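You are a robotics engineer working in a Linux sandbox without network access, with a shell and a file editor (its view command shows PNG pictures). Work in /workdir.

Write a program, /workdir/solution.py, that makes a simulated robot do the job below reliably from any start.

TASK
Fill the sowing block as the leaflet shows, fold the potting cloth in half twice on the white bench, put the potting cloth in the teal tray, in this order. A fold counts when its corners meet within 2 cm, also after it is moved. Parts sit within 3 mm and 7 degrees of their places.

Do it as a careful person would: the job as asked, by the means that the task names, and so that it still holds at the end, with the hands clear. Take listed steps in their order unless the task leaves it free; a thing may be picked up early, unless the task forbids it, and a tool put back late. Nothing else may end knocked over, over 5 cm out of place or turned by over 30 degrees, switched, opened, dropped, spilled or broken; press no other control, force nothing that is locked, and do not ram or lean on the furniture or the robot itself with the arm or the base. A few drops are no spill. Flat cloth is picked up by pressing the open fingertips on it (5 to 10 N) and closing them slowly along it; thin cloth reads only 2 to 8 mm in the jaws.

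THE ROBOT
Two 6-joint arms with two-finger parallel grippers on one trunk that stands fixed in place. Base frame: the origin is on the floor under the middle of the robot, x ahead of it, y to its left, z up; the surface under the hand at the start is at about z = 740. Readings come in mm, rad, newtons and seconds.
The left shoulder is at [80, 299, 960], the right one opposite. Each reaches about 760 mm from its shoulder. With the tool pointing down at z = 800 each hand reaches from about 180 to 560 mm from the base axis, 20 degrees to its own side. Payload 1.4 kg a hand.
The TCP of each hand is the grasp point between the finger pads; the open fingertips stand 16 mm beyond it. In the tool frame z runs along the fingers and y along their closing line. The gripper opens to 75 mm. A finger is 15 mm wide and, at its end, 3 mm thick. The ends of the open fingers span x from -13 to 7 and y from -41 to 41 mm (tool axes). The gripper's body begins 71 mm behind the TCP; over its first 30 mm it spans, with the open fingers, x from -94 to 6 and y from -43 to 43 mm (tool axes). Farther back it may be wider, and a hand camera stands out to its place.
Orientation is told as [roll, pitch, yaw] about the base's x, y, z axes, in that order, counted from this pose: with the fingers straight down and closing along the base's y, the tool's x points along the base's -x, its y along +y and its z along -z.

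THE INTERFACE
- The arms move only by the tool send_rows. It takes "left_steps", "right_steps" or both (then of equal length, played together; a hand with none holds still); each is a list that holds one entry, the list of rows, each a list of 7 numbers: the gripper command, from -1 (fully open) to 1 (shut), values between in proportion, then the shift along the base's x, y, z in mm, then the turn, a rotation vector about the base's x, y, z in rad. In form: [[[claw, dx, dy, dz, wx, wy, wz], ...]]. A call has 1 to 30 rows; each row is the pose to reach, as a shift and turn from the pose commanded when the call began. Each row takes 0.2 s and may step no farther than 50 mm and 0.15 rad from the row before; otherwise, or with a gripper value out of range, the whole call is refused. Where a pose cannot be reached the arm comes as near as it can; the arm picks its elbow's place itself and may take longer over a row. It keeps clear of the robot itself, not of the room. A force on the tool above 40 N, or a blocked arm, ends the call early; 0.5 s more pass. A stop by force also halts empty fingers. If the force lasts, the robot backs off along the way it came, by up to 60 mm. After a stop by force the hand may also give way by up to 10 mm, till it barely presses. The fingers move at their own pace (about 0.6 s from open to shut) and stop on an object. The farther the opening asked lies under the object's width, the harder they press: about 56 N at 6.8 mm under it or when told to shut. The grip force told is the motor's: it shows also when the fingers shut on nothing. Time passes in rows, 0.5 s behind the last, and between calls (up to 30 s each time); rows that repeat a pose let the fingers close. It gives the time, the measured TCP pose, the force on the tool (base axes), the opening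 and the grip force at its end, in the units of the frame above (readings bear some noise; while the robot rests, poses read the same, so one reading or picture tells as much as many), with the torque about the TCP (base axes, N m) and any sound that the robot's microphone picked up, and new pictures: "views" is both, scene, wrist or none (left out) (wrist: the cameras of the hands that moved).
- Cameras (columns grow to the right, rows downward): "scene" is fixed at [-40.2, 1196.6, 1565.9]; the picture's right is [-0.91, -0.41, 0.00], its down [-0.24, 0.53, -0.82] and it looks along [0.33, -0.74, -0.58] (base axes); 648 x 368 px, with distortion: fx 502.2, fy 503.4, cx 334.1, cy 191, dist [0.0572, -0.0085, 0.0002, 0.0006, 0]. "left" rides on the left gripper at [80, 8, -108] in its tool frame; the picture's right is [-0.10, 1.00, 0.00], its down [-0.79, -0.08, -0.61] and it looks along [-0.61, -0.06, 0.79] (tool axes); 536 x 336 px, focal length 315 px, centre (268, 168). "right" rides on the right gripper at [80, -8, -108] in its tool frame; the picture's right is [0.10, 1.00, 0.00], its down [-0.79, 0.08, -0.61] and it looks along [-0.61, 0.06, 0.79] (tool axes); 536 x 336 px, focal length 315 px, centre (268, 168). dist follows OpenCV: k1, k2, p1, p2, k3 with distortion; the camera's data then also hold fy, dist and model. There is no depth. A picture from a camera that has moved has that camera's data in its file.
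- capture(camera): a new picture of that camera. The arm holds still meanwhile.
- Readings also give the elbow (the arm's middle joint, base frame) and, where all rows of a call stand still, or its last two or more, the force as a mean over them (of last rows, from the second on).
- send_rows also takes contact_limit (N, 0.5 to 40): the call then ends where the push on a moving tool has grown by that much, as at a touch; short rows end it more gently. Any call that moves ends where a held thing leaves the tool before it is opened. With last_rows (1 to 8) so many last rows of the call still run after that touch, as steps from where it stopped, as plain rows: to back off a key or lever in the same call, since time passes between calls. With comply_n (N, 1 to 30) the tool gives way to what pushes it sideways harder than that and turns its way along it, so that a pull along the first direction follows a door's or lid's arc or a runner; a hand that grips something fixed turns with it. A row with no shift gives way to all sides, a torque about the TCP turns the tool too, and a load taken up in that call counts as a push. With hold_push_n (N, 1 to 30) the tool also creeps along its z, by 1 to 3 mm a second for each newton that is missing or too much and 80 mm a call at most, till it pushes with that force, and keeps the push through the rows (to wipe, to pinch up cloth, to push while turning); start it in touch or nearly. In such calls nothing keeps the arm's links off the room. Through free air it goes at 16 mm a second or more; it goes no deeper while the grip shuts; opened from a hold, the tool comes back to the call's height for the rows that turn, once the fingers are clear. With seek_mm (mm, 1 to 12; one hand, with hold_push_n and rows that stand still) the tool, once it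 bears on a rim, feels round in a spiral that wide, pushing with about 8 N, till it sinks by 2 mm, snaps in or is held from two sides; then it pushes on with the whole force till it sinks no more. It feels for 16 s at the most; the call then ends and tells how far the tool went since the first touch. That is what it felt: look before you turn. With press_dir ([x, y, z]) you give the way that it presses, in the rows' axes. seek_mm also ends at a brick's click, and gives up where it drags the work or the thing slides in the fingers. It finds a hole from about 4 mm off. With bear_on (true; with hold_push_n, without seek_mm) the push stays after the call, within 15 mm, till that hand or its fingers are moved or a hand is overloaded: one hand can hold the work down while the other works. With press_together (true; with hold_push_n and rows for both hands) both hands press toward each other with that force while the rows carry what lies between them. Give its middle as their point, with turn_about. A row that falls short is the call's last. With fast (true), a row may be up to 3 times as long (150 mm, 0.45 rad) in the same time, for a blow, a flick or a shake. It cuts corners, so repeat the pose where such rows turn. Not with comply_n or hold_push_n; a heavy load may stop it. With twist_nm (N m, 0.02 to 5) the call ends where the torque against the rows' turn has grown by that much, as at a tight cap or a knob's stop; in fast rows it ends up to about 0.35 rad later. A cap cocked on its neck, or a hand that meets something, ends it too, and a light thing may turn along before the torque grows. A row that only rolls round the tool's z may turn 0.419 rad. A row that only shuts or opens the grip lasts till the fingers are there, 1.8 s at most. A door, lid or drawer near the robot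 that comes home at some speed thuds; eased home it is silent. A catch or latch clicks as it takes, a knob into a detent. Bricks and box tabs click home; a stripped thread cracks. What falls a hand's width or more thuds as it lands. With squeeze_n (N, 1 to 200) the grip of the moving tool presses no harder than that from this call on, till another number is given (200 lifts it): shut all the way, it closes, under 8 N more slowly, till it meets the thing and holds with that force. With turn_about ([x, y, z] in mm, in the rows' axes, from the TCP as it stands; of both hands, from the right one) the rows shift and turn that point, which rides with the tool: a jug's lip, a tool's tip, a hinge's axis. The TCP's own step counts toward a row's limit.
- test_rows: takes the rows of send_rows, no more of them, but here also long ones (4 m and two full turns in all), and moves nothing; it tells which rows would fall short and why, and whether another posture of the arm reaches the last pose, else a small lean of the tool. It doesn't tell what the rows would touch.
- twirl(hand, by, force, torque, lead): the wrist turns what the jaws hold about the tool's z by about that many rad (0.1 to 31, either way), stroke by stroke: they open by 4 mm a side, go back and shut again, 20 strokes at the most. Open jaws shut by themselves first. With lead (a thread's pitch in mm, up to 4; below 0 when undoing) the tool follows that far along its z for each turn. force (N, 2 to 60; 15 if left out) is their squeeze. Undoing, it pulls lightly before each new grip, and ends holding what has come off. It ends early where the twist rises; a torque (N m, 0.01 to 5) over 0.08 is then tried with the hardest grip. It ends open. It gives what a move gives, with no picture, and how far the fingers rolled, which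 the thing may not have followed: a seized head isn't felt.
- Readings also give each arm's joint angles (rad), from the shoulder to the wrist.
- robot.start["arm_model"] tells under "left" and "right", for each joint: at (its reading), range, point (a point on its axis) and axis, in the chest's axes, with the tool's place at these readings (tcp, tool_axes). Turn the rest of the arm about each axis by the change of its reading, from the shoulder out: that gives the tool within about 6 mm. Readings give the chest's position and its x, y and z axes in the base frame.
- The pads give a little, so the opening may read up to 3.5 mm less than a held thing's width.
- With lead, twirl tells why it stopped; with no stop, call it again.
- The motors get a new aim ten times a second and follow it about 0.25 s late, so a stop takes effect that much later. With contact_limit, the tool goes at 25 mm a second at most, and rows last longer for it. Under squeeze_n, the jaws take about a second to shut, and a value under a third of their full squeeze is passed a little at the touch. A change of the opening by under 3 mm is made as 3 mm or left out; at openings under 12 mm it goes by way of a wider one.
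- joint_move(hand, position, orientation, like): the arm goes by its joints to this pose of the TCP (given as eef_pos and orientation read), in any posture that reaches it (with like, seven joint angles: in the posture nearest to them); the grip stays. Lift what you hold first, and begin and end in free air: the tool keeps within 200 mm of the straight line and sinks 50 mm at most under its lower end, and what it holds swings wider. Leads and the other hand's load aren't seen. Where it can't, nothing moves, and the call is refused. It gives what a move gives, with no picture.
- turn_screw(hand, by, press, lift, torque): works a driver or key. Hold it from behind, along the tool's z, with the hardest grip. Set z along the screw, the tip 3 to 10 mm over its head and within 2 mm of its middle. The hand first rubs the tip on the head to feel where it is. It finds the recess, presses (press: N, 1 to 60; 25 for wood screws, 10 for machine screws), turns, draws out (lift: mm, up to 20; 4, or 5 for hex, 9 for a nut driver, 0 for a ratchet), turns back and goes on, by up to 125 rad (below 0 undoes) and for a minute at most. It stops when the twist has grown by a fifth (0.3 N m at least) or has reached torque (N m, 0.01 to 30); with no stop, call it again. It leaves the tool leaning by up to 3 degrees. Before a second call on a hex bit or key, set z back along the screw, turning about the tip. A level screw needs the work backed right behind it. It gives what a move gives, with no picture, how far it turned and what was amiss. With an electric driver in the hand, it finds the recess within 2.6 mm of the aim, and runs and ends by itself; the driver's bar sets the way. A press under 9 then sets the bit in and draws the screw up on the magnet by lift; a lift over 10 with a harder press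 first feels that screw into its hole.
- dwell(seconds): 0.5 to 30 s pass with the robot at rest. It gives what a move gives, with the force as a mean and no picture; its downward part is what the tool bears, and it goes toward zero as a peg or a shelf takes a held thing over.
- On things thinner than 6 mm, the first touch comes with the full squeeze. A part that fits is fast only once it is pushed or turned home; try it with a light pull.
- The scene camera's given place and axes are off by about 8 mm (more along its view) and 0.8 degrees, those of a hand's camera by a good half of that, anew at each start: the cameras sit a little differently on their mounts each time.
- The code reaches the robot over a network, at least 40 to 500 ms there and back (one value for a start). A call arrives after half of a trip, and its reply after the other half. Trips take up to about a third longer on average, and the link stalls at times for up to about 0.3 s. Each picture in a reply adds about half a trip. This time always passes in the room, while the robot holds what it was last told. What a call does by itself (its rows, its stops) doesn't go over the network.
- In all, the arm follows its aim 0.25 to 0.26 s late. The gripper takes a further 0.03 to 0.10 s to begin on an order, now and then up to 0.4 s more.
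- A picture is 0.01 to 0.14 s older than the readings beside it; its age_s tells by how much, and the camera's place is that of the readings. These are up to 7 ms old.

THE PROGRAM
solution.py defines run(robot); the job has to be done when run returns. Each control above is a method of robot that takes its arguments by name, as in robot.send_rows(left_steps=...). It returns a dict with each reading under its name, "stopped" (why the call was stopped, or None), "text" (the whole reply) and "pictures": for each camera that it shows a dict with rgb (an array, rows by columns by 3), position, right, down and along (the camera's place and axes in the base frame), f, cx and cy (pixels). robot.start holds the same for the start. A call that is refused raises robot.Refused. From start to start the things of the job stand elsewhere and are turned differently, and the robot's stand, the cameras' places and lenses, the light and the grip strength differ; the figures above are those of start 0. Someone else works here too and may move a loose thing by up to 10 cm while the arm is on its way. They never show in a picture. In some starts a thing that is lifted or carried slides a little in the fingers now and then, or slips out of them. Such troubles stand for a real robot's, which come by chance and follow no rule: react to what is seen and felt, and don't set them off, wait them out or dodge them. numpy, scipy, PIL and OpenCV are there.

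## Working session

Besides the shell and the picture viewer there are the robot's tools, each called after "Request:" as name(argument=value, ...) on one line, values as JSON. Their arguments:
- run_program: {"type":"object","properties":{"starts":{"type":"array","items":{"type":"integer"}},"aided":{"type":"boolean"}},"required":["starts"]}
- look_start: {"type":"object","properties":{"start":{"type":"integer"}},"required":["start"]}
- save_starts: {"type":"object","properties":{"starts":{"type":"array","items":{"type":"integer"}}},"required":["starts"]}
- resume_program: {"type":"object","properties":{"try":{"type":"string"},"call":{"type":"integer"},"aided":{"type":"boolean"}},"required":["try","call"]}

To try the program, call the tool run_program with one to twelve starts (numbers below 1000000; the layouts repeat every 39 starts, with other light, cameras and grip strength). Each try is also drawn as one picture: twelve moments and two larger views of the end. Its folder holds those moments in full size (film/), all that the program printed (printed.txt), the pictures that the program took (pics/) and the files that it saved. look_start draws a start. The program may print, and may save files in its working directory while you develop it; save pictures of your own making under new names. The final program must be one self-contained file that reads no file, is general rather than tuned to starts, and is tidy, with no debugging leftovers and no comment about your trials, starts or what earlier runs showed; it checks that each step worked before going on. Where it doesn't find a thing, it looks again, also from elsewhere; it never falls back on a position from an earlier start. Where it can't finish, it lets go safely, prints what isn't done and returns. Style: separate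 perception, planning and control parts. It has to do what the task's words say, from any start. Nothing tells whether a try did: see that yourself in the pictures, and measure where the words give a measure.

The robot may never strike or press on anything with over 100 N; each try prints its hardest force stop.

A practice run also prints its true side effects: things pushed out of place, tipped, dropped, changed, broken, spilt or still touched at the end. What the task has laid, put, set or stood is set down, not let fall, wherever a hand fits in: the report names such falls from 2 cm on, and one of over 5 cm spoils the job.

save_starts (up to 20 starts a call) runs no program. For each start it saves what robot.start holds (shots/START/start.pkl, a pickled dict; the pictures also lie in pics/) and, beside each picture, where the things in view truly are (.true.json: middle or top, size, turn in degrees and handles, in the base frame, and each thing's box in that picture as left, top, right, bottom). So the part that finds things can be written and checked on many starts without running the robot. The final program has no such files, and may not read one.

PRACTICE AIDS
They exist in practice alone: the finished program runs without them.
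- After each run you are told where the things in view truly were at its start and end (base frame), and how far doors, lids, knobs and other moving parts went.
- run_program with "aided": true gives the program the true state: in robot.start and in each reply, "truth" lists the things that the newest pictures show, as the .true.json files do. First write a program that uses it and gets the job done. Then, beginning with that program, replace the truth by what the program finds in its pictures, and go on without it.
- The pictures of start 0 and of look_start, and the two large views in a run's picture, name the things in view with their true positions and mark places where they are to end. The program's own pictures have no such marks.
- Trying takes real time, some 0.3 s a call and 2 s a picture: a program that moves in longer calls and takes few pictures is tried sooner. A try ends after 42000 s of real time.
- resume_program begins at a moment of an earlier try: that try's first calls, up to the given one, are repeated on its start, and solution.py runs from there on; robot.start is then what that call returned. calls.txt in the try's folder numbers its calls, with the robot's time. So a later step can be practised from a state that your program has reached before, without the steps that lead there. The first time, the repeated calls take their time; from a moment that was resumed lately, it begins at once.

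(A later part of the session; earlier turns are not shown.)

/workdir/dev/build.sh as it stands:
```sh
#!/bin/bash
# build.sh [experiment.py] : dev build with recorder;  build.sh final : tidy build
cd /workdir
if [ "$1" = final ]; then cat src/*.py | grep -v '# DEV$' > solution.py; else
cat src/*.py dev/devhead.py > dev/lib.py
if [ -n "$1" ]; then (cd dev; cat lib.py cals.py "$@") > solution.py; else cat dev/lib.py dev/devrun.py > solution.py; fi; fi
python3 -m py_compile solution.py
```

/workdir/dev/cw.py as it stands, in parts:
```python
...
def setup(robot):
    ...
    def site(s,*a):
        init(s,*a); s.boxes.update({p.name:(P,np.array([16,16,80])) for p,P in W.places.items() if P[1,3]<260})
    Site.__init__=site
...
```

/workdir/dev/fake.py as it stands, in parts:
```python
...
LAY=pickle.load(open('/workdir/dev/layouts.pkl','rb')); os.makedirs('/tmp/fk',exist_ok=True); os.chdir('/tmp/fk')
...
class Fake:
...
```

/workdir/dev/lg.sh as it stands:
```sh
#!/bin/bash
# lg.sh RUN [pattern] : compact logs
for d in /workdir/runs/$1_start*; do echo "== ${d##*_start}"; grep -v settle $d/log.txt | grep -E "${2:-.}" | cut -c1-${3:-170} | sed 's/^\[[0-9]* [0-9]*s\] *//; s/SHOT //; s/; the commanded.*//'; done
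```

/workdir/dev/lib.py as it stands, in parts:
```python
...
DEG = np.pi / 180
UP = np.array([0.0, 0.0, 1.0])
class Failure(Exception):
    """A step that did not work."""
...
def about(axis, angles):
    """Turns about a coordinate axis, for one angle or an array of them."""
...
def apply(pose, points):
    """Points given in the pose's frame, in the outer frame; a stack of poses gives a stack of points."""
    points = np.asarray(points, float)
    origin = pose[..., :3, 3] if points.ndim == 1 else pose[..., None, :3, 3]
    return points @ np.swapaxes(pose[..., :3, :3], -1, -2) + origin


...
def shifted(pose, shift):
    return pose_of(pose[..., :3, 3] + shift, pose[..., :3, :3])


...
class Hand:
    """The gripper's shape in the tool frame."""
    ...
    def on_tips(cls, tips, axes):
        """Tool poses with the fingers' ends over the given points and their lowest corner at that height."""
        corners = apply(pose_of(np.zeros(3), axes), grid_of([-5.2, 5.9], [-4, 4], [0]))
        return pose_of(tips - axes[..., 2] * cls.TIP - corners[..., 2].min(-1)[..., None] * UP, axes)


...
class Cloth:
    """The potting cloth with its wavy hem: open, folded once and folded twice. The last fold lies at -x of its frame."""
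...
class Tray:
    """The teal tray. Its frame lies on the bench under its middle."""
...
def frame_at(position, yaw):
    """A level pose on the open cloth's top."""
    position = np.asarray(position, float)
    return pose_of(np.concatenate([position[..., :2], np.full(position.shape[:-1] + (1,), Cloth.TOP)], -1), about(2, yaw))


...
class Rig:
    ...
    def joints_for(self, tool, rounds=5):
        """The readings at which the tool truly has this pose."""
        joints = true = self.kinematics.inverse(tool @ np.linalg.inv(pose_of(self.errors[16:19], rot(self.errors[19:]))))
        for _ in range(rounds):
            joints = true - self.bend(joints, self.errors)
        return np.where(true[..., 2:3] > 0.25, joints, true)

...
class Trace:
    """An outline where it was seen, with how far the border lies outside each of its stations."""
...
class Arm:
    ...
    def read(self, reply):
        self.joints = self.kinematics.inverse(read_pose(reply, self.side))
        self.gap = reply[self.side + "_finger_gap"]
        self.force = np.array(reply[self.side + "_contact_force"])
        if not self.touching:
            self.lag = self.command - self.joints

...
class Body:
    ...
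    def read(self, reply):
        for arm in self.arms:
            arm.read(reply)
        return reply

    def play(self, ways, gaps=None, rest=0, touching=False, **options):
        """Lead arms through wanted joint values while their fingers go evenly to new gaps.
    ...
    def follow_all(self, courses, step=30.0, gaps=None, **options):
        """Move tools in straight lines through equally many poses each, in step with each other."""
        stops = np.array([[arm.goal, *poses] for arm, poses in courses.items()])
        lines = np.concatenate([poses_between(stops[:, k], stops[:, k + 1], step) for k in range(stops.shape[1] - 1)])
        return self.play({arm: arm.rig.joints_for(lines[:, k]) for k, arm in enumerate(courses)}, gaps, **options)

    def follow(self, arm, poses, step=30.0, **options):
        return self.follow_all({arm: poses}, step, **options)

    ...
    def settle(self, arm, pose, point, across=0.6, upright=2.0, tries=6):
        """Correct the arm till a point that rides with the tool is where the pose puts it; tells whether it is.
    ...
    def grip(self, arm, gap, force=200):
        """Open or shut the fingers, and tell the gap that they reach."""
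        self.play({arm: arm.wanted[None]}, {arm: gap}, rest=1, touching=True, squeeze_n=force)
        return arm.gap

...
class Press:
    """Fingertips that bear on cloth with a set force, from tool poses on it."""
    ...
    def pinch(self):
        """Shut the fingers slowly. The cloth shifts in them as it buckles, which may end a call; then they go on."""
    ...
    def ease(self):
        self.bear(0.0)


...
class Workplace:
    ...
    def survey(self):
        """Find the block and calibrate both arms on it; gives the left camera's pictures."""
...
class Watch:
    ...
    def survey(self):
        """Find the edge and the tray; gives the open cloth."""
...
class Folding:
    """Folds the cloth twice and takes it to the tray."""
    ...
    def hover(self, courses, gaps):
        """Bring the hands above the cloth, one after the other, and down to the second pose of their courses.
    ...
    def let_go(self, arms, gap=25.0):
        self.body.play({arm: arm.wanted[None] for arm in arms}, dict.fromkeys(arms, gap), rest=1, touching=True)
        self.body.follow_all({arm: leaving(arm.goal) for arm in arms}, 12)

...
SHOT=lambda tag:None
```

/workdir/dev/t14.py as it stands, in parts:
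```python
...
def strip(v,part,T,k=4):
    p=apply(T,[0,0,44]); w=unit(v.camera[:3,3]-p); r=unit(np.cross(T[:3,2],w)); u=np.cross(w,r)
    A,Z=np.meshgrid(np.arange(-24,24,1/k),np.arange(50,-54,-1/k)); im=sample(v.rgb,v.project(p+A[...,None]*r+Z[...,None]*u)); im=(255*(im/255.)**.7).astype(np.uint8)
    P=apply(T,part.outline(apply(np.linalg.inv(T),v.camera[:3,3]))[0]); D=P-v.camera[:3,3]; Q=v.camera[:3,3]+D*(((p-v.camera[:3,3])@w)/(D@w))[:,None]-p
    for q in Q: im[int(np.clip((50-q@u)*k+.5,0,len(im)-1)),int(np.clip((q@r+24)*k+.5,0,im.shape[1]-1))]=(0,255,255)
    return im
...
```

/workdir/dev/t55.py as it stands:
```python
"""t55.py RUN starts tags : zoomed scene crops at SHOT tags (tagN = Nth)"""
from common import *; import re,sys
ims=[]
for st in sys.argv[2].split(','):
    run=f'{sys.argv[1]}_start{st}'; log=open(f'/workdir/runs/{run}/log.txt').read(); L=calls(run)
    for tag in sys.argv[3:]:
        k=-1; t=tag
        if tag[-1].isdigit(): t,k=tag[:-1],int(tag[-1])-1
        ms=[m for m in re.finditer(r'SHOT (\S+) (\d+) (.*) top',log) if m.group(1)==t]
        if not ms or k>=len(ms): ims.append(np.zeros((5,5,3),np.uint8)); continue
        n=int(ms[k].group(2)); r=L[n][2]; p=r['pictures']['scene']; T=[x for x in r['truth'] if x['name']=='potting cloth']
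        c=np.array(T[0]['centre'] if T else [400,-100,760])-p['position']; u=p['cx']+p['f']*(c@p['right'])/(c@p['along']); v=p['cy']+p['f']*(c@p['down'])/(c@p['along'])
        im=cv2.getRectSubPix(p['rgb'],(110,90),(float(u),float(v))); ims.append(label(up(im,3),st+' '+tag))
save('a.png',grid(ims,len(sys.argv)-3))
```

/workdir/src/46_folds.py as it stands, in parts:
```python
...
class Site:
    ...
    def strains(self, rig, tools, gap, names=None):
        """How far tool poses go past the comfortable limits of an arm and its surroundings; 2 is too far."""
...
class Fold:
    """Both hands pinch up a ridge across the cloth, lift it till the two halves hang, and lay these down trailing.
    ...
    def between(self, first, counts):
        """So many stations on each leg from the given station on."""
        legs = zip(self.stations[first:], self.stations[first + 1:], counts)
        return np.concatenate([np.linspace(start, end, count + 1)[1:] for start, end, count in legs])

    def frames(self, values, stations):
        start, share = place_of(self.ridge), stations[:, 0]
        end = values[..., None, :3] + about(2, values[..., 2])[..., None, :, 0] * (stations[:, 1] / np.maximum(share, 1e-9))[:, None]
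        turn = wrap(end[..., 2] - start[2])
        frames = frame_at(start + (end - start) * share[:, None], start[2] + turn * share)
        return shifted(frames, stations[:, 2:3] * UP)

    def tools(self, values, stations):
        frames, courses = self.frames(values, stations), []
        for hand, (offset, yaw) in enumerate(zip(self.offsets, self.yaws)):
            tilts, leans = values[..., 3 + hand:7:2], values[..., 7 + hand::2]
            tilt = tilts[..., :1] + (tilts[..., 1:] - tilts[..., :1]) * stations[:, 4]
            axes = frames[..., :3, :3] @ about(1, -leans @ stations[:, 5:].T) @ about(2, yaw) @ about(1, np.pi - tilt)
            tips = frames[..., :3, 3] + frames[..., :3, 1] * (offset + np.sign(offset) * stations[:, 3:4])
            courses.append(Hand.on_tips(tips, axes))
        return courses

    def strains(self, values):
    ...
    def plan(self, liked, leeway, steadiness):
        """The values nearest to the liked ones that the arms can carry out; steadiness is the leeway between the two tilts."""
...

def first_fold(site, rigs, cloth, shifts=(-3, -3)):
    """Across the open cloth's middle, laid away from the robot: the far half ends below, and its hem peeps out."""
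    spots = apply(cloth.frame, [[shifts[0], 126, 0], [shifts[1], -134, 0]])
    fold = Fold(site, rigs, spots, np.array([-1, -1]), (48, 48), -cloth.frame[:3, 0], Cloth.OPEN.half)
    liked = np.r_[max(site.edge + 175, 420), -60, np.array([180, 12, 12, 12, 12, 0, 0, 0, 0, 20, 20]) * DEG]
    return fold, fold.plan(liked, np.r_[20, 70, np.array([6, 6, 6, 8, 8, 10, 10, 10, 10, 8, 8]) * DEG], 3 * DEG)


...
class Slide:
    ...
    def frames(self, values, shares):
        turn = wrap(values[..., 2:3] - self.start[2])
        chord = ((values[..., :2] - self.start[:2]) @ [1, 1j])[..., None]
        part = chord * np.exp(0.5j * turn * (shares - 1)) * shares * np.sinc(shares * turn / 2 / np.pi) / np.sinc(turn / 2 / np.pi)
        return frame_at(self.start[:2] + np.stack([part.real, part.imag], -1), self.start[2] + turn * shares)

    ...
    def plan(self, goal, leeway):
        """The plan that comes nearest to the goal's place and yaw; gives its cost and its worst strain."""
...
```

View /workdir/view/a.png

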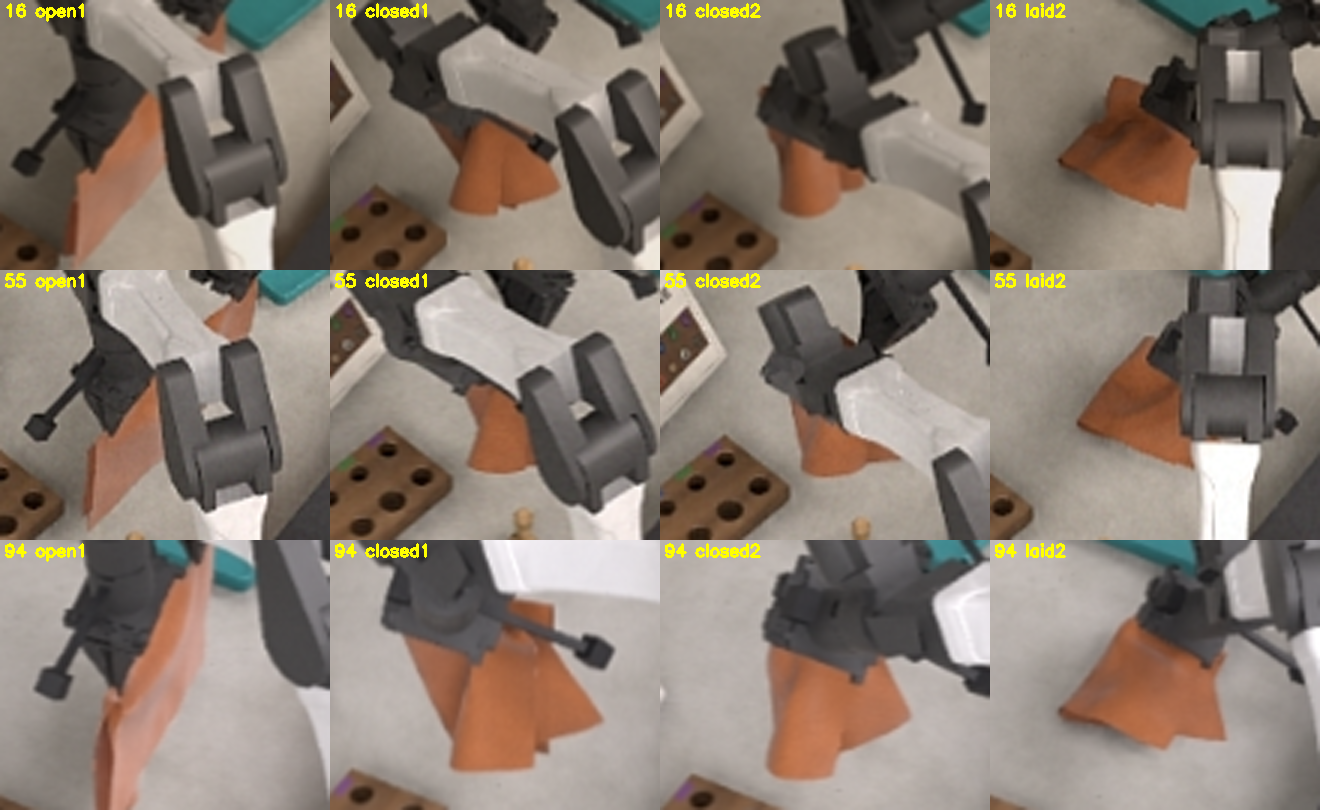

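```bash
cd /workdir; cd dev && python t52.py 042; python t52.py 043
```

```text
11 {f:(1,-2),i:(28,18),h:AC} gaps 3.1 4.4 lean 36, 34
     -3, -9  -4,  1   0,  6 | -5,-12  -4,  0   6,  4 | -4,-12  -4,  0   6,  4 =19 | -6,-11  -4,  0   5,  4 =19 | -5,-12  -4,  1   1,  3 =17
13 {f:(0,-3),i:(28,15),h:IA} gaps 2.6 2.9 lean 36, 35
     -3, -8  -6,  2   0,  8 |-10,-12  -4, -3   3,  4 |-10,-12  -4, -3   3,  3 =20 |-10,-11  -6,  1   3,  2 =19 |-11,-12 -14,  1   2,  6 =23
133 {f:(1,-2),i:(22,20),h:DE} gaps 1.8 6.2 lean 35, 36
     -2, -4  -4, -2   1,  9 |-10,-15  -3, -4   2,  0 |-10,-15  -3, -5   2,  0 =18 |-10,-19  -8, -2   2,  1 =23
16 {f:(0,-3),i:(28,13),h:AB} gaps 1.9 2.4 lean 36, 33
     -5,  0 -14, -9   3, 15 |-17,-12  -9, -8   8,  9 |-16,-13 -10, -9   9, 10 =34 |-17,-13  -9, -7   8,  9 =33 |-13,-12  -7, -7   3, 12 =29
172 {f:(0,-1),i:(22,16),h:EF} gaps 1.9 3.0 lean 37, 34
     -5, -8 -17, -2   3, 10 |-13,-17 -11,-11   7, 11 |-11,-18 -10,-12   7, 12 =34 |-10,-18  -7,-10   6, 11 =34 | -7,-17  -7, -9   4, 12 =31
211 {f:(0,-1),i:(28,20),h:FG} gaps 2.1 2.7 lean 37, 33
     -3, -4 -15, -5   2,  0 |-11,-15  -8, -2   6, -1 |-12,-14  -8, -1   6, -1 =23 |-12,-14  -7, -1   5, -1 =21 |-13,-15  -7, -2   2,  8 =28
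250 {f:(0,-3),i:(34,15),h:GI} gaps 1.8 3.2 lean 36, 34
     -2, -9  -4,  9   1, -7 | -3,-15  -4,  3   6, -9 | -3,-16  -3,  3   5,-10 =16
55 {f:(0,-3),i:(28,17),h:BC} gaps 2.5 2.5 lean 36, 35
     -3,-12 -11, -7  -1, -1 |-10,-22  -9,-10   8,-13 |-10,-21  -7,-10   8,-13 =23
94 {f:(1,-2),i:(28,16),h:CD} gaps 1.9 3.8 lean 37, 31
     -2, -9  -9, 11  -1, 15 | -4,-12  -4, 13   4,  9 | -4,-12  -5, 11   5, 10 =34 | -5,-11  -5, 10   6, 11 =33 | -1,-13 -17,  4   3, 13 =33
11 {i:(12,17),lean:52} gaps 1.8 3.4 lean 46, 49
      0, -3  -6,  3   1,  4 | -7, -8  -4,  1   2, -5 | -7, -7  -4,  0   2, -4 =11 | -6, -9  -5,  7  -1,  0 =17
12 {i:(12,17),gaps:(40,48)} gaps 3.2 4.5 lean 36, 35
     -1,-11 -24,-15   3,  3 | -6,-15 -21,-12   0, -3 | -2,-16 -17,-16   2, -2 =24 | -4,-15 -22,-13   0,  1 =26
13 {i:(8,17),gaps:(60,48),lean:52} gaps 3.9 3.2 lean 47, 50
     11, -7  -6,  2  16, -2 |-21, -9  -7, -2  24,  0 |-22,-10  -7,  0  22, -3 =45 |  9, -8 -17, -4  25, -2 =25
133 {i:(8,17),lean:52} gaps 2.8 2.8 lean 51, 49
     -5,-12 -17,-10   0,  7 | -9,-16 -10, -6   1,  3 | -8,-16  -9, -5   2,  3 =22 |-11,-17 -16,  1   3,  9 =30
16 {i:(8,17)} gaps 2.7 2.4 lean 36, 33
     -7,-15 -13,-10   0,  6 |-12,-19 -10, -5   4,  3 |-12,-19  -9, -4   5,  2 =28 | -9,-19 -24, -6   0,  5 =25
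172 {i:(12,17),lean:52} gaps 1.9 2.7 lean 50, 44
     -4,-14  -5, -9  -1,  9 | -8,-22  -4, -8  -1,  6 | -8,-21  -3, -8  -1,  6 =28 |-10,-22 -11, -3   1,  9 =34
211 {i:(16,17),lean:52} gaps 2.0 2.7 lean 51, 45
     -7,-15 -15, -1   0, -7 |  1,-35  -9, -3  19,-24 |  1,-35  -8, -4  18,-23 =35 |-11,-22  -9, -2  -1, -8 =24
250 {i:(12,17),gaps:(60,48)} gaps 6.9 3.0 lean 36, 33
     12, -4  -1, -7  12,  0 |  6,-10   0, -6  18, -2 |  6,-10   1, -6  18, -3 =21 |  7,-10 -15, -7  21, -5 =22
4 {i:(20,17),gaps:(60,48),lean:52} gaps 2.6 2.6 lean 46, 52
     -6,-15 -11,  5   3,  8 | -8,-16 -11,  1   4,  6 | -8,-16 -10,  2   3,  6 =25 |  0,-14 -16, -4   0,  8 =24
55 {i:(12,17)} gaps 3.0 2.8 lean 37, 32
      8,-14  -2,  7  10,-14 |  0,-13  -1,  3  17, -6 | -1,-13  -1,  3  16, -7 =19 |  1,-14 -18, -2  18, -9 =20
6 {i:(55,17),lean:52} gaps 2.4 2.7 lean 46, 51
     -3,-20  -6,  3  -4,-25 | -1,-18   0,  3   1,-28 | -1,-19  -2,  1   3,-27 =27 | -2,-18  -4,  4  -2,-21 =21
94 {i:(16,17)} gaps 3.2 2.6 lean 36, 34
     -6,-14  -9, 12   3,-16 |-11,-17  -7,  7   7,-14 |-11,-16  -7,  7   7,-15 =20 | -3,-14 -14,  0  -2,-19 =25
```

```bash
cd /workdir && dev/lg.sh 024 'SHOT (start|fold1|fold2|landed2)' 110; dev/lg.sh 026 'SHOT (fold1|fold2|pinched2)' 110; dev/lg.sh 027 'SHOT (fold1)' 110
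```

```text
== 10
start 2 400,69,2 417,-254,1 760,-241,1 740,78,12 top 18 g 75.0 75.0
fold1 48 327,8,6 397,-276,3 379,-296,1 334,24,2 top 20 g 35.7 35.7
landed2 100 329,14,10 396,-275,3 378,-294,1 336,25,2 top 20 g 35.7 24.0
fold2 105 329,14,10 396,-275,3 378,-294,1 336,25,2 top 20 g 35.7 33.9
== 11
start 2 272,62,2 291,-261,1 634,-247,1 614,76,1 top 3 g 74.9 74.9
fold1 57 275,-1,1 339,-288,3 318,-304,1 285,17,2 top 21 g 40.3 40.0
landed2 87 268,-2,1 339,-288,3 319,-304,1 279,15,2 top 21 g 40.3 0.0
fold2 92 268,-2,1 339,-290,7 320,-305,1 279,15,2 top 21 g 40.3 42.1
== 16
start 2 187,54,2 221,-268,1 562,-238,1 528,84,1 top 3 g 75.1 75.1
fold1 60 177,39,1 182,-260,1 520,-267,1 514,57,1 top 7 g 24.3 23.5
landed2 100 333,-52,1 191,-247,1 531,-250,1 463,-215,12 top 34 g 24.3 1.9
fold2 105 333,-52,1 191,-247,1 531,-250,1 464,-217,13 top 37 g 24.3 34.3
== 30
start 2 271,48,2 330,-271,1 667,-215,1 609,104,1 top 8 g 75.1 75.1
fold1 56 272,46,2 334,-270,1 667,-215,1 608,103,1 top 8 g 15.7 15.8
landed2 98 466,-79,1 336,-261,1 662,-188,1 482,-100,32 top 38 g 15.7 7.7
fold2 103 468,-83,3 336,-261,1 662,-188,1 483,-102,32 top 36 g 15.7 34.4
== 6
start 2 191,123,2 193,-200,1 536,-204,1 534,119,1 top 3 g 75.0 75.0
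fold1 59 179,110,2 182,-199,1 520,-213,1 519,111,1 top 7 g 20.0 20.4
landed2 99 341,7,2 213,-167,1 552,-160,1 469,-106,9 top 30 g 20.0 8.3
fold2 104 341,8,2 213,-167,1 552,-160,1 469,-107,7 top 29 g 20.0 34.3
== 10
fold1 42 373,53,5 297,-252,3 290,-256,1 347,61,1 top 33 g 54.3 54.3
pinched2 53 381,71,1 313,-223,3 306,-228,1 376,65,1 top 37 g 54.3 3.6
fold2 66 324,-161,7 312,-227,3 306,-229,1 351,-167,7 top 39 g 54.3 74.4
== 11
== 12
fold1 32 368,45,3 376,-273,2 323,-268,1 348,49,1 top 32 g 69.5 70.3
pinched2 44 380,57,1 361,-254,3 304,-257,1 354,56,1 top 30 g 69.5 2.1
fold2 57 353,-174,2 355,-255,3 302,-257,1 451,-83,1 top 55 g 69.5 60.1
== 13
fold1 32 380,83,2 403,-153,2 376,-212,1 413,109,2 top 41 g 70.4 70.4
pinched2 42 402,99,6 406,-142,2 379,-201,1 418,114,2 top 40 g 70.4 2.0
fold2 55 418,-97,5 407,-151,2 378,-203,1 377,-7,1 top 41 g 70.4 50.0
== 16
fold1 45 325,32,2 364,-262,3 368,-276,1 351,47,1 top 26 g 50.2 50.2
pinched2 58 341,45,3 363,-258,3 367,-272,1 361,49,1 top 26 g 50.2 2.2
fold2 71 389,-178,8 351,-269,3 367,-272,1 342,-91,1 top 42 g 50.2 60.2
== 30
fold1 43 377,18,3 424,-127,3 419,-179,7 364,39,2 top 54 g 54.2 54.2
pinched2 53 375,5,3 423,-122,3 418,-176,8 378,26,1 top 42 g 54.2 3.1
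fold2 66 390,-68,1 423,-122,3 419,-179,8 405,-54,1 top 45 g 54.2 74.9
== 6
fold1 41 366,95,4 372,-193,3 370,-211,1 383,111,2 top 23 g 50.4 50.4
pinched2 52 398,123,14 373,-182,3 371,-196,1 390,121,2 top 23 g 50.4 2.0
fold2 65 378,-107,7 366,-181,2 371,-196,1 348,11,1 top 39 g 50.4 59.9
== 10
fold1 32 431,56,10 334,-242,3 313,-241,1 362,70,1 top 22 g 58.2 57.9
== 12
fold1 32 401,46,2 342,-260,3 300,-268,1 347,48,1 top 20 g 58.6 57.9
== 13
fold1 31 396,94,1 324,-215,3 307,-214,1 342,103,1 top 25 g 58.2 58.3
```

```bash
cd /workdir && python - <<'EOF'
s=open('src/46_folds.py').read()
s=s.replace('''def first_fold(site, rigs, cloth, shifts=(-3, -3)):''','''def first_fold(site, rigs, cloth, shifts=(-3, -3), reach=(126, -134), leans=(20, 20)):''')
s=s.replace('[[shifts[0], 126, 0], [shifts[1], -134, 0]]','[[shifts[0], reach[0], 0], [shifts[1], reach[1], 0]]')
s=s.replace('np.array([180, 12, 12, 12, 12, 0, 0, 0, 0, 20, 20]) * DEG]','np.array([180, 12, 12, 12, 12, 0, 0, 0, 0, *leans]) * DEG]')
open('src/46_folds.py','w').write(s)
EOF
cat > dev/ch.py <<'EOF'
class Hybrid(Fold):
    """left hand scoops the tube, right hand pinches the band"""
    def prepare(s,gap=45,bite=18,tilt=40,air=55,roll=50,dz=14):
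        s.gap,s.bite,s.tilt=gap,bite,tilt
        # roll, dz, dy outward, tilt, gap of the tube hand
        s.stations=np.c_[s.stations,[[0,0,bite,tilt,gap],[0,-10,bite+22,tilt,gap],[0,1,0,tilt,0],[0,dz,0,air,0],[0,dz,0,air,0],[0,dz,0,air,0],[roll*.12,dz,0,air,0],[roll*.3,dz,0,air,0],[roll*.85,dz*.7,0,tilt,0],[roll,dz*.5,0,tilt,0]]]
    def tools(s,values,stations):
        courses=Fold.tools(s,values,stations); frames=s.frames(values,stations); sg=np.sign(s.offsets[0]); roll,dz,dy,tilt,gap=stations[:,8:].T
        axes=frames[...,:3,:3]@about(1,-values[...,7::2]@stations[:,5:8].T)@about(2,-sg*np.pi/2)@about(1,np.pi-tilt*DEG)@about(2,-sg*(90-roll)*DEG)
        tips=frames[...,:3,3]+frames[...,:3,1]*(s.offsets[0]+sg*(stations[:,3]+dy))[:,None]+dz[:,None]*UP
        tips=tips+axes[...,1]*np.sign(axes[...,2:,1])*gap[:,None]/2
        return [Hand.on_tips(tips,axes),courses[1]]
def hybrid_fold(site,rigs,strip,shifts=(-5,-1),inset=17,lean=36,**k):
    fold_side,open_side=apply(np.linalg.inv(strip.frame),strip.points)[[12,2],0]
    spots=apply(strip.frame,[[fold_side+k.get('bite',18),shifts[0],0],[open_side-inset,shifts[1],0]])
    fold=Hybrid(site,rigs,spots,np.array([-1,-1]),(k.get('gap',45),48),strip.frame[:3,1],Cloth.STRIP.half[::-1]); fold.prepare(**k)
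    liked=np.r_[max(site.edge+30,310),strip.frame[1,3],np.array([0,24,18,24,18,0,0,0,0,lean,lean])*DEG]
    return fold,fold.plan(liked,np.r_[40,40,np.array([20,6,6,8,8,6,15,6,15,8,8])*DEG],3*DEG)
_carry=Folding.carry_out
def carry_hybrid(self,fold,force):
    if not isinstance(fold,Hybrid): return _carry(self,fold,force)
    arms=left,right=self.body.arms; body=self.body; courses=lambda st:dict(zip(arms,fold.tools(fold.values,st)))
    if not self.hover(courses(fold.stations[:2]),fold.gaps): return False
    st=np.tile(fold.stations[2],(11,1)); st[:,10]=np.linspace(fold.bite+6,0,11); st[:,12]=np.linspace(fold.gap,0,11); scoop=courses(st)[left]
    body.follow(left,[shifted(scoop[0],5*UP)],10,rest=1); body.settle(left,shifted(scoop[0],5*UP),Hand.TIP*UP,1.0,2)
    press=Press(body,{right:courses(fold.stations[2:3])[right][0]},force)
    body.follow(left,scoop[:1],5,touching=True); body.play({left:left.rig.joints_for(scoop[1:])},{left:0.},rest=2,touching=True); body.grip(left,0.)
    SHOT('gripped')
    body.follow(left,[shifted(scoop[-1],14*UP)],8,touching=True)
    press.pinch(); press.ease(); lift=fold.between(2,(12,)); lift[:,9]=fold.stations[3,9]
    body.follow_all(courses(lift[:1]),8,touching=True,rest=1); SHOT('pinched')
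    if min(a.gap for a in arms)<self.HOLDING: self.let_go(arms); raise Failure('missed')
    body.follow_all(courses(np.r_[lift[1:],fold.between(3,(22,))]),45); SHOT('hang')
    body.follow_all(courses(fold.between(4,(3,3,4,12,3))),45); SHOT('laid')
    self.let_go(arms); return True
Folding.carry_out=carry_hybrid
_second=second_fold
def second_fold(*a,hybrid=0,**k): return hybrid_fold(*a,**k) if hybrid else _second(*a,**k)
def vary(F,v):
    F.OPTIONS={1:v.pop('f',{}),2:v}; F.put_away=lambda:None
EOF
sed -i 's/-leans @ stations\[:, 5:\].T/-leans @ stations[:, 5:8].T/' src/46_folds.py
cat > dev/x6.py <<'EOF'
D=dict
V={16:D(hybrid=1,f=D(reach=(136,-134))),55:D(hybrid=1,f=D(reach=(143,-134))),94:D(hybrid=1,f=D(reach=(136,-134),leans=(40,40))),133:D(hybrid=1,gap=35,bite=14,f=D(reach=(143,-152))),
   172:D(insets=(50,17),f=D(reach=(136,-134))),211:D(insets=(50,17),f=D(reach=(143,-134))),250:D(insets=(50,17),f=D(reach=(136,-134),leans=(40,40)))}
EOF
dev/build.sh cw.py ch.py x6.py && cat > dev/t54.py <<'EOF'
import sys; sys.argv=['x']; exec(open('/workdir/dev/fake.py').read().split("if __name__")[0])
n=16; l=LAY[n]; r=Fake(n); F=S.setup(r); W=F.workplace; F.watch.edge=160; t=l['tray']; F.watch.tray=S.Trace(S.Tray.OUTER,S.frame_at(t[:2],t[2]*S.DEG),np.zeros(20))
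for x,y,a in (410,0,-103),(410,0,-90),(430,0,-90),(430,-40,-90):
    f,st=S.hybrid_fold(F.watch.site,F.rigs,S.Trace(S.Cloth.STRIP,S.frame_at([x,y],a*S.DEG),np.zeros(20))); print(round(st,1),f.strains(f.values[None]).argmax(),np.round(f.values/np.r_[1,1,[S.DEG]*11]))
for T in f.tools(f.values,f.stations)[0][[0,1,2,3,9]]: print(S.apply(T,[0,0,16]).round(),T[:3,:3].T.round(2).tolist())
EOF
python dev/t54.py
```

```text
13.9 26 [313. -32.  -2.  24.  18.  24.  18.   1.   0.   3.   1.  34.  34.]
11.8 26 [318. -35.  -1.  24.  18.  24.  18.   5.  -0.   4.   2.  33.  36.]
12.6 26 [298. -32.  -5.  24.  17.  24.  17.   6. -10.   4.  -2.  33.  28.]
7.4 17 [318. -39.  -1.  24.  18.  24.  18.  -0.   0.   4.   4.  31.  36.]
[424.  67. 868.] [[-1.0, -0.03, -0.0], [-0.02, 0.77, -0.64], [0.02, -0.64, -0.77]]
[424.  49. 793.] [[-1.0, -0.03, -0.0], [-0.02, 0.77, -0.64], [0.02, -0.64, -0.77]]
[425.  26. 745.] [[-1.0, -0.03, -0.0], [-0.02, 0.77, -0.64], [0.02, -0.64, -0.77]]
[425.  26. 941.] [[-1.0, -0.03, -0.0], [-0.02, 0.57, -0.82], [0.02, -0.82, -0.57]]
[319.  27. 761.] [[-0.29, 0.59, -0.75], [0.88, 0.47, 0.03], [0.38, -0.65, -0.66]]
```

```bash
cd /workdir && cat >> dev/ch.py <<'EOF'
def _run(self):
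    self.cloth=self.watch.survey(); SHOT('start'); edge=self.watch.edge
    self.fold(lambda *a:first_fold(*a,**self.OPTIONS[1]),np.array([max(edge+180,460),-40,0]),[15,100,8*DEG],12,Cloth.STRIP)
    self.fold(lambda *a:second_fold(*a,**self.OPTIONS[2]),np.array([max(edge+175,420),-90 if self.OPTIONS[2].get('hybrid') else -20,-90*DEG]),[30,15,6*DEG],15,Cloth.PACKET)
Folding.run=_run
EOF
dev/build.sh cw.py ch.py x6.py && sed -i 's/^for x,y,a in .*/for x,y,a in (410,-70,-103),(410,-70,-90),(420,-90,-90),(420,-90,-100),(400,-110,-90):/; /^for T in/d' dev/t54.py && python dev/t54.py
```

```text
5.8 26 [322. -76.   6.  24.  17.  24.  17.  -0.   0.   0.   5.  38.  34.]
5.9 26 [322. -75.   6.  24.  17.  24.  16.   0.   0.   0.   6.  39.  34.]
5.4 26 [314. -85.   1.  24.  17.  24.  17.  -0.  -0.   1.   0.  36.  32.]
5.0 26 [314. -85.   1.  24.  17.  24.  17.  -0.  -0.   1.   0.  36.  32.]
3.1 26 [314. -89.   1.  24.  17.  24.  16.   0.  -0.   1.   0.  36.  32.]
```

```bash
cd /workdir && sed -i "s/(k.get('gap',45),48),strip/(10,48),strip/; s/if not self.hover(courses(fold.stations\[:2\]),fold.gaps): return False/if not self.hover(courses(fold.stations[:2]),(fold.gap,48)): return False/" dev/ch.py && dev/build.sh cw.py ch.py x6.py && sed -i 's/^for x,y,a in .*/for x,y,a in (410,-50,-90),(410,-70,-103),(410,-70,-90),(420,-90,-90),(420,-90,-100),(400,-110,-90):/' dev/t54.py && python dev/t54.py
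```

```text
7.4 17 [320. -45.  -1.  24.  18.  24.  18.  -0.  -0.   5.   3.  32.  36.]
5.8 26 [322. -76.   6.  24.  17.  24.  17.  -0.   0.   0.   5.  38.  34.]
5.9 26 [322. -75.   6.  24.  17.  24.  16.   0.   0.   0.   6.  39.  34.]
5.4 26 [314. -85.   1.  24.  17.  24.  17.  -0.  -0.   1.   0.  36.  32.]
5.0 26 [314. -85.   1.  24.  17.  24.  17.  -0.  -0.   1.   0.  36.  32.]
3.1 26 [314. -89.   1.  24.  17.  24.  16.   0.  -0.   1.   0.  36.  32.]
```

```bash
cd /workdir && sed -i "s/init(s,\*a); s.boxes.update(/init(s,*a); s.boxes['block']=(s.boxes['block'][0],np.r_[Block.HALF,15]); s.boxes.update(/" dev/cw.py && dev/build.sh cw.py ch.py x6.py && python dev/t54.py
```

```text
2.6 26 [320. -45.  -1.  24.  18.  24.  18.  -0.  -0.   5.   3.  32.  36.]
0.3 308 [317. -78.   5.  24.  17.  24.  17.  -0.   0.   0.   3.  37.  33.]
0.3 308 [317. -78.   5.  24.  17.  24.  17.   0.   0.   0.   3.  37.  33.]
0.3 308 [318. -82.   3.  24.  17.  24.  17.  -0.   0.   0.   2.  36.  33.]
0.3 308 [318. -82.   3.  24.  17.  24.  17.   0.  -0.  -0.   2.  36.  33.]
0.4 308 [314. -89.   1.  24.  17.  24.  16.   0.  -0.   1.   0.  36.  32.]
```

Request:
run_program(starts=[16,55,94,133,172,211,250], aided=true)

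```text
start 16: the program ran to its end; ended at 228 s after 140 calls; force stops 0; side effects: none; picture: runs/045_start16/film.png
truly, at the start (base frame, mm): sowing block middle [499.0, 247.0, 754.0], turned -96.0 degrees; red seed tube middle [197.0, 170.0, 769.0], turned -68.0 degrees; yellow seed tube middle [308.0, 392.0, 769.0], turned 50.0 degrees; blue seed tube middle [356.0, 390.0, 769.0], turned -172.0 degrees; green seed tube middle [210.0, 452.0, 769.0], turned -107.0 degrees; purple seed tube middle [184.0, 294.0, 769.0], turned -54.0 degrees; soil tamper middle [307.0, 143.0, 775.0], turned 129.0 degrees; dust blower middle [359.0, 301.0, 782.0], turned -43.0 degrees; leaf brush middle [221.0, 356.0, 781.0], turned 102.0 degrees; dropper bottle middle [277.0, 293.0, 780.0], turned -9.0 degrees; seedling dibber middle [312.0, 219.0, 784.0], turned -116.0 degrees; potting cloth middle [379.0, -95.0, 741.0], its own corners [[187.0, 54.0, 742.0], [221.0, -268.0, 741.0], [562.0, -238.0, 741.0], [528.0, 84.0, 741.0]], 100% lying open; white bench top [498.0, -50.0, 740.0], turned -90.0 degrees; teal tray top [497.0, -458.0, 744.0], turned -101.0 degrees
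truly, at the end (base frame, mm): sowing block middle [499.0, 247.0, 754.0], turned -96.0 degrees; red seed tube middle [197.0, 170.0, 769.0], turned -68.0 degrees; yellow seed tube middle [308.0, 392.0, 769.0], turned 50.0 degrees; blue seed tube middle [356.0, 390.0, 769.0], turned -172.0 degrees; green seed tube middle [210.0, 452.0, 769.0], turned -107.0 degrees; purple seed tube middle [184.0, 294.0, 769.0], turned -54.0 degrees; soil tamper middle [307.0, 143.0, 775.0], turned 129.0 degrees; dust blower middle [359.0, 301.0, 782.0], turned -43.0 degrees; leaf brush middle [221.0, 356.0, 781.0], turned 102.0 degrees; dropper bottle middle [277.0, 293.0, 780.0], turned -9.0 degrees; seedling dibber middle [312.0, 219.0, 784.0], turned -116.0 degrees; potting cloth middle [410.0, -87.0, 743.0], its own corners [[250.0, -155.0, 743.0], [526.0, -199.0, 742.0], [536.0, -196.0, 741.0], [252.0, -143.0, 741.0]], 50% lying open; white bench top [498.0, -50.0, 740.0], turned -90.0 degrees; teal tray top [497.0, -458.0, 744.0], turned -101.0 degrees; sowing leaflet middle [720.0, 210.0, 873.0], turned -87.0 degrees; teal tray middle [497.0, -458.0, 752.0], turned -101.0 degrees

start 55: the program ran to its end; ended at 272 s after 163 calls; force stops 0; side effects: none; picture: runs/045_start55/film.png
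truly, at the start (base frame, mm): sowing block middle [499.0, 247.0, 754.0], turned -96.0 degrees; red seed tube middle [197.0, 170.0, 769.0], turned -68.0 degrees; yellow seed tube middle [308.0, 392.0, 769.0], turned 50.0 degrees; blue seed tube middle [356.0, 390.0, 769.0], turned -172.0 degrees; green seed tube middle [210.0, 452.0, 769.0], turned -107.0 degrees; purple seed tube middle [184.0, 294.0, 769.0], turned -54.0 degrees; soil tamper middle [307.0, 143.0, 775.0], turned 129.0 degrees; dust blower middle [359.0, 301.0, 782.0], turned -43.0 degrees; leaf brush middle [221.0, 356.0, 781.0], turned 102.0 degrees; dropper bottle middle [277.0, 293.0, 780.0], turned -9.0 degrees; seedling dibber middle [312.0, 219.0, 784.0], turned -116.0 degrees; potting cloth middle [379.0, -95.0, 741.0], its own corners [[187.0, 54.0, 742.0], [221.0, -268.0, 741.0], [562.0, -238.0, 741.0], [528.0, 84.0, 741.0]], 100% lying open; white bench top [498.0, -50.0, 740.0], turned -90.0 degrees; sowing leaflet middle [720.0, 210.0, 873.0], turned -87.0 degrees
truly, at the end (base frame, mm): sowing block middle [499.0, 247.0, 754.0], turned -96.0 degrees; yellow seed tube middle [308.0, 392.0, 769.0], turned 50.0 degrees; blue seed tube middle [356.0, 390.0, 769.0], turned -172.0 degrees; green seed tube middle [210.0, 452.0, 769.0], turned -107.0 degrees; purple seed tube middle [184.0, 294.0, 769.0], turned -54.0 degrees; soil tamper middle [307.0, 143.0, 775.0], turned 129.0 degrees; dust blower middle [359.0, 301.0, 782.0], turned -43.0 degrees; leaf brush middle [221.0, 356.0, 781.0], turned 102.0 degrees; dropper bottle middle [277.0, 293.0, 780.0], turned -9.0 degrees; seedling dibber middle [312.0, 219.0, 784.0], turned -116.0 degrees; potting cloth middle [383.0, -85.0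, 747.0], its own corners [[455.0, -174.0, 741.0], [462.0, -150.0, 745.0], [468.0, -153.0, 742.0], [461.0, -168.0, 749.0]], 26% lying open; white bench top [498.0, -50.0, 740.0], turned -90.0 degrees; teal tray top [497.0, -458.0, 744.0], turned -101.0 degrees; sowing leaflet middle [720.0, 210.0, 873.0], turned -87.0 degrees

start 94: the program ran to its end; ended at 262 s after 163 calls; force stops 0; side effects: none; picture: runs/045_start94/film.png
truly, at the start (base frame, mm): sowing block middle [499.0, 247.0, 754.0], turned -96.0 degrees; red seed tube middle [197.0, 170.0, 769.0], turned -68.0 degrees; yellow seed tube middle [308.0, 392.0, 769.0], turned 50.0 degrees; blue seed tube middle [356.0, 390.0, 769.0], turned -172.0 degrees; green seed tube middle [210.0, 452.0, 769.0], turned -107.0 degrees; purple seed tube middle [184.0, 294.0, 769.0], turned -54.0 degrees; soil tamper middle [307.0, 143.0, 775.0], turned 129.0 degrees; dust blower middle [359.0, 301.0, 782.0], turned -43.0 degrees; leaf brush middle [221.0, 356.0, 781.0], turned 102.0 degrees; dropper bottle middle [277.0, 293.0, 780.0], turned -9.0 degrees; seedling dibber middle [312.0, 219.0, 784.0], turned -116.0 degrees; potting cloth middle [379.0, -95.0, 741.0], its own corners [[187.0, 54.0, 742.0], [221.0, -268.0, 741.0], [562.0, -238.0, 741.0], [528.0, 84.0, 741.0]], 100% lying open; white bench top [498.0, -50.0, 740.0], turned -90.0 degrees
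truly, at the end (base frame, mm): sowing block middle [499.0, 247.0, 754.0], turned -96.0 degrees; red seed tube middle [197.0, 170.0, 769.0], turned -68.0 degrees; yellow seed tube middle [308.0, 392.0, 769.0], turned 50.0 degrees; blue seed tube middle [356.0, 390.0, 769.0], turned -172.0 degrees; green seed tube middle [210.0, 452.0, 769.0], turned -107.0 degrees; purple seed tube middle [184.0, 294.0, 769.0], turned -54.0 degrees; soil tamper middle [307.0, 143.0, 775.0], turned 129.0 degrees; dust blower middle [359.0, 301.0, 782.0], turned -43.0 degrees; leaf brush middle [221.0, 356.0, 781.0], turned 102.0 degrees; dropper bottle middle [277.0, 293.0, 780.0], turned -9.0 degrees; seedling dibber middle [312.0, 219.0, 784.0], turned -116.0 degrees; potting cloth middle [412.0, -106.0, 743.0], its own corners [[263.0, -193.0, 743.0], [534.0, -204.0, 742.0], [547.0, -201.0, 741.0], [270.0, -185.0, 741.0]], 50% lying open; white bench top [498.0, -50.0, 740.0], turned -90.0 degrees; teal tray middle [497.0, -458.0, 752.0], turned -101.0 degrees; sowing leaflet middle [720.0, 210.0, 873.0], turned -87.0 degrees; potted blunt-leaved haworthia middle [778.0, -390.0, 778.0], turned -95.0 degrees

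start 133: the program ran to its end; ended at 274 s after 144 calls; force stops 0; side effects: none; picture: runs/045_start133/film.png
truly, at the start (base frame, mm): sowing block middle [499.0, 247.0, 754.0], turned -96.0 degrees; red seed tube middle [197.0, 170.0, 769.0], turned -68.0 degrees; yellow seed tube middle [308.0, 392.0, 769.0], turned 50.0 degrees; blue seed tube middle [356.0, 390.0, 769.0], turned -172.0 degrees; green seed tube middle [210.0, 452.0, 769.0], turned -107.0 degrees; purple seed tube middle [184.0, 294.0, 769.0], turned -54.0 degrees; soil tamper middle [307.0, 143.0, 775.0], turned 129.0 degrees; dust blower middle [359.0, 301.0, 782.0], turned -43.0 degrees; leaf brush middle [221.0, 356.0, 781.0], turned 102.0 degrees; dropper bottle middle [277.0, 293.0, 780.0], turned -9.0 degrees; seedling dibber middle [312.0, 219.0, 784.0], turned -116.0 degrees; potting cloth middle [379.0, -95.0, 741.0], its own corners [[187.0, 54.0, 742.0], [221.0, -268.0, 741.0], [562.0, -238.0, 741.0], [528.0, 84.0, 741.0]], 100% lying open; white bench top [498.0, -50.0, 740.0], turned -90.0 degrees; teal tray top [497.0, -458.0, 744.0], turned -101.0 degrees
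truly, at the end (base frame, mm): sowing block middle [499.0, 247.0, 754.0], turned -96.0 degrees; red seed tube middle [197.0, 170.0, 769.0], turned -68.0 degrees; yellow seed tube middle [308.0, 392.0, 769.0], turned 50.0 degrees; blue seed tube middle [356.0, 390.0, 769.0], turned -172.0 degrees; green seed tube middle [210.0, 452.0, 769.0], turned -107.0 degrees; purple seed tube middle [184.0, 294.0, 769.0], turned -54.0 degrees; soil tamper middle [307.0, 143.0, 775.0], turned 129.0 degrees; dust blower middle [359.0, 301.0, 782.0], turned -43.0 degrees; leaf brush middle [221.0, 356.0, 781.0], turned 102.0 degrees; dropper bottle middle [277.0, 293.0, 780.0], turned -9.0 degrees; seedling dibber middle [312.0, 219.0, 784.0], turned -116.0 degrees; potting cloth middle [416.0, -89.0, 743.0], its own corners [[257.0, -157.0, 741.0], [532.0, -201.0, 743.0], [540.0, -199.0, 741.0], [279.0, -135.0, 741.0]], 50% lying open; white bench top [498.0, -50.0, 740.0], turned -90.0 degrees; teal tray top [497.0, -458.0, 744.0], turned -101.0 degrees; teal tray middle [497.0, -458.0, 752.0], turned -101.0 degrees; sowing leaflet middle [720.0, 210.0, 873.0], turned -87.0 degrees

start 172: the program ran to its end; ended at 361 s after 178 calls; force stops 0; side effects: none; picture: runs/045_start172/film.png
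truly, at the start (base frame, mm): sowing block middle [499.0, 247.0, 754.0], turned -96.0 degrees; red seed tube middle [197.0, 170.0, 769.0], turned -68.0 degrees; yellow seed tube middle [308.0, 392.0, 769.0], turned 50.0 degrees; blue seed tube middle [356.0, 390.0, 769.0], turned -172.0 degrees; green seed tube middle [210.0, 452.0, 769.0], turned -107.0 degrees; purple seed tube middle [184.0, 294.0, 769.0], turned -54.0 degrees; soil tamper middle [307.0, 143.0, 775.0], turned 129.0 degrees; dust blower middle [359.0, 301.0, 782.0], turned -43.0 degrees; leaf brush middle [221.0, 356.0, 781.0], turned 102.0 degrees; dropper bottle middle [277.0, 293.0, 780.0], turned -9.0 degrees; seedling dibber middle [312.0, 219.0, 784.0], turned -116.0 degrees; potting cloth middle [379.0, -95.0, 741.0], its own corners [[187.0, 54.0, 742.0], [221.0, -268.0, 741.0], [562.0, -238.0, 741.0], [528.0, 84.0, 741.0]], 100% lying open; white bench top [498.0, -50.0, 740.0], turned -90.0 degrees; sowing leaflet middle [720.0, 210.0, 873.0], turned -87.0 degrees
truly, at the end (base frame, mm): sowing block middle [499.0, 247.0, 754.0], turned -96.0 degrees; red seed tube middle [197.0, 170.0, 769.0], turned -68.0 degrees; yellow seed tube middle [308.0, 392.0, 769.0], turned 50.0 degrees; blue seed tube middle [356.0, 390.0, 769.0], turned -172.0 degrees; green seed tube middle [210.0, 452.0, 769.0], turned -107.0 degrees; purple seed tube middle [184.0, 294.0, 769.0], turned -54.0 degrees; soil tamper middle [300.0, 143.0, 775.0], turned 121.0 degrees; dust blower middle [359.0, 301.0, 782.0], turned -43.0 degrees; leaf brush middle [221.0, 356.0, 781.0], turned 102.0 degrees; dropper bottle middle [277.0, 293.0, 780.0], turned -9.0 degrees; seedling dibber middle [312.0, 219.0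, 784.0], turned -116.0 degrees; potting cloth middle [378.0, 9.0, 747.0], its own corners [[459.0, -64.0, 741.0], [461.0, -68.0, 744.0], [466.0, -71.0, 742.0], [461.0, -46.0, 742.0]], 27% lying open; white bench top [498.0, -50.0, 740.0], turned -90.0 degrees; sowing leaflet middle [720.0, 210.0, 873.0], turned -87.0 degrees; teal tray middle [497.0, -458.0, 752.0], turned -101.0 degrees

start 211: the program ran to its end; ended at 295 s after 172 calls; force stops 0; side effects: none; picture: runs/045_start211/film.png
truly, at the start (base frame, mm): sowing block middle [499.0, 247.0, 754.0], turned -96.0 degrees; red seed tube middle [197.0, 170.0, 769.0], turned -68.0 degrees; yellow seed tube middle [308.0, 392.0, 769.0], turned 50.0 degrees; blue seed tube middle [356.0, 390.0, 769.0], turned -172.0 degrees; green seed tube middle [210.0, 452.0, 769.0], turned -107.0 degrees; purple seed tube middle [184.0, 294.0, 769.0], turned -54.0 degrees; soil tamper middle [307.0, 143.0, 775.0], turned 129.0 degrees; dust blower middle [359.0, 301.0, 782.0], turned -43.0 degrees; leaf brush middle [221.0, 356.0, 781.0], turned 102.0 degrees; dropper bottle middle [277.0, 293.0, 780.0], turned -9.0 degrees; seedling dibber middle [312.0, 219.0, 784.0], turned -116.0 degrees; potting cloth middle [379.0, -95.0, 741.0], its own corners [[187.0, 54.0, 742.0], [221.0, -268.0, 741.0], [562.0, -238.0, 741.0], [528.0, 84.0, 741.0]], 100% lying open; white bench top [498.0, -50.0, 740.0], turned -90.0 degrees
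truly, at the end (base frame, mm): sowing block middle [499.0, 247.0, 754.0], turned -96.0 degrees; yellow seed tube middle [308.0, 392.0, 769.0], turned 50.0 degrees; blue seed tube middle [356.0, 390.0, 769.0], turned -172.0 degrees; green seed tube middle [210.0, 452.0, 769.0], turned -107.0 degrees; purple seed tube middle [184.0, 294.0, 769.0], turned -54.0 degrees; soil tamper middle [300.0, 141.0, 775.0], turned 117.0 degrees; dust blower middle [359.0, 301.0, 782.0], turned -43.0 degrees; leaf brush middle [221.0, 356.0, 781.0], turned 102.0 degrees; dropper bottle middle [277.0, 293.0, 780.0], turned -9.0 degrees; seedling dibber middle [312.0, 219.0, 784.0], turned -116.0 degrees; potting cloth middle [388.0, 4.0, 747.0], its own corners [[459.0, -89.0, 741.0], [463.0, -75.0, 746.0], [471.0, -69.0, 744.0], [462.0, -77.0, 742.0]], 27% lying open; white bench top [498.0, -50.0, 740.0], turned -90.0 degrees; teal tray top [497.0, -458.0, 744.0], turned -101.0 degrees; sowing leaflet middle [720.0, 210.0, 873.0], turned -87.0 degrees

start 250: the program ran to its end; ended at 259 s after 151 calls; force stops 0; side effects: none; picture: runs/045_start250/film.png
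truly, at the start (base frame, mm): sowing block middle [499.0, 247.0, 754.0], turned -96.0 degrees; red seed tube middle [197.0, 170.0, 769.0], turned -68.0 degrees; yellow seed tube middle [308.0, 392.0, 769.0], turned 50.0 degrees; blue seed tube middle [356.0, 390.0, 769.0], turned -172.0 degrees; green seed tube middle [210.0, 452.0, 769.0], turned -107.0 degrees; purple seed tube middle [184.0, 294.0, 769.0], turned -54.0 degrees; soil tamper middle [307.0, 143.0, 775.0], turned 129.0 degrees; dust blower middle [359.0, 301.0, 782.0], turned -43.0 degrees; leaf brush middle [221.0, 356.0, 781.0], turned 102.0 degrees; dropper bottle middle [277.0, 293.0, 780.0], turned -9.0 degrees; seedling dibber middle [312.0, 219.0, 784.0], turned -116.0 degrees; potting cloth middle [379.0, -95.0, 741.0], its own corners [[187.0, 54.0, 742.0], [221.0, -268.0, 741.0], [562.0, -238.0, 741.0], [528.0, 84.0, 741.0]], 100% lying open; white bench top [498.0, -50.0, 740.0], turned -90.0 degrees; sowing leaflet middle [720.0, 210.0, 873.0], turned -87.0 degrees
truly, at the end (base frame, mm): sowing block middle [499.0, 247.0, 754.0], turned -96.0 degrees; red seed tube middle [197.0, 170.0, 769.0], turned -68.0 degrees; yellow seed tube middle [308.0, 392.0, 769.0], turned 50.0 degrees; blue seed tube middle [356.0, 390.0, 769.0], turned -172.0 degrees; green seed tube middle [210.0, 452.0, 769.0], turned -107.0 degrees; purple seed tube middle [184.0, 294.0, 769.0], turned -54.0 degrees; soil tamper middle [307.0, 143.0, 775.0], turned 129.0 degrees; dust blower middle [359.0, 301.0, 782.0], turned -43.0 degrees; leaf brush middle [221.0, 356.0, 781.0], turned 102.0 degrees; dropper bottle middle [277.0, 293.0, 780.0], turned -9.0 degrees; seedling dibber middle [312.0, 219.0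, 784.0], turned -116.0 degrees; potting cloth middle [385.0, 3.0, 745.0], its own corners [[462.0, -80.0, 741.0], [466.0, -76.0, 745.0], [470.0, -75.0, 743.0], [466.0, -61.0, 742.0]], 27% lying open; white bench top [498.0, -50.0, 740.0], turned -90.0 degrees; teal tray top [497.0, -458.0, 744.0], turned -101.0 degrees; sowing leaflet middle [720.0, 210.0, 873.0], turned -87.0 degrees; teal tray middle [497.0, -458.0, 752.0], turned -101.0 degrees
```

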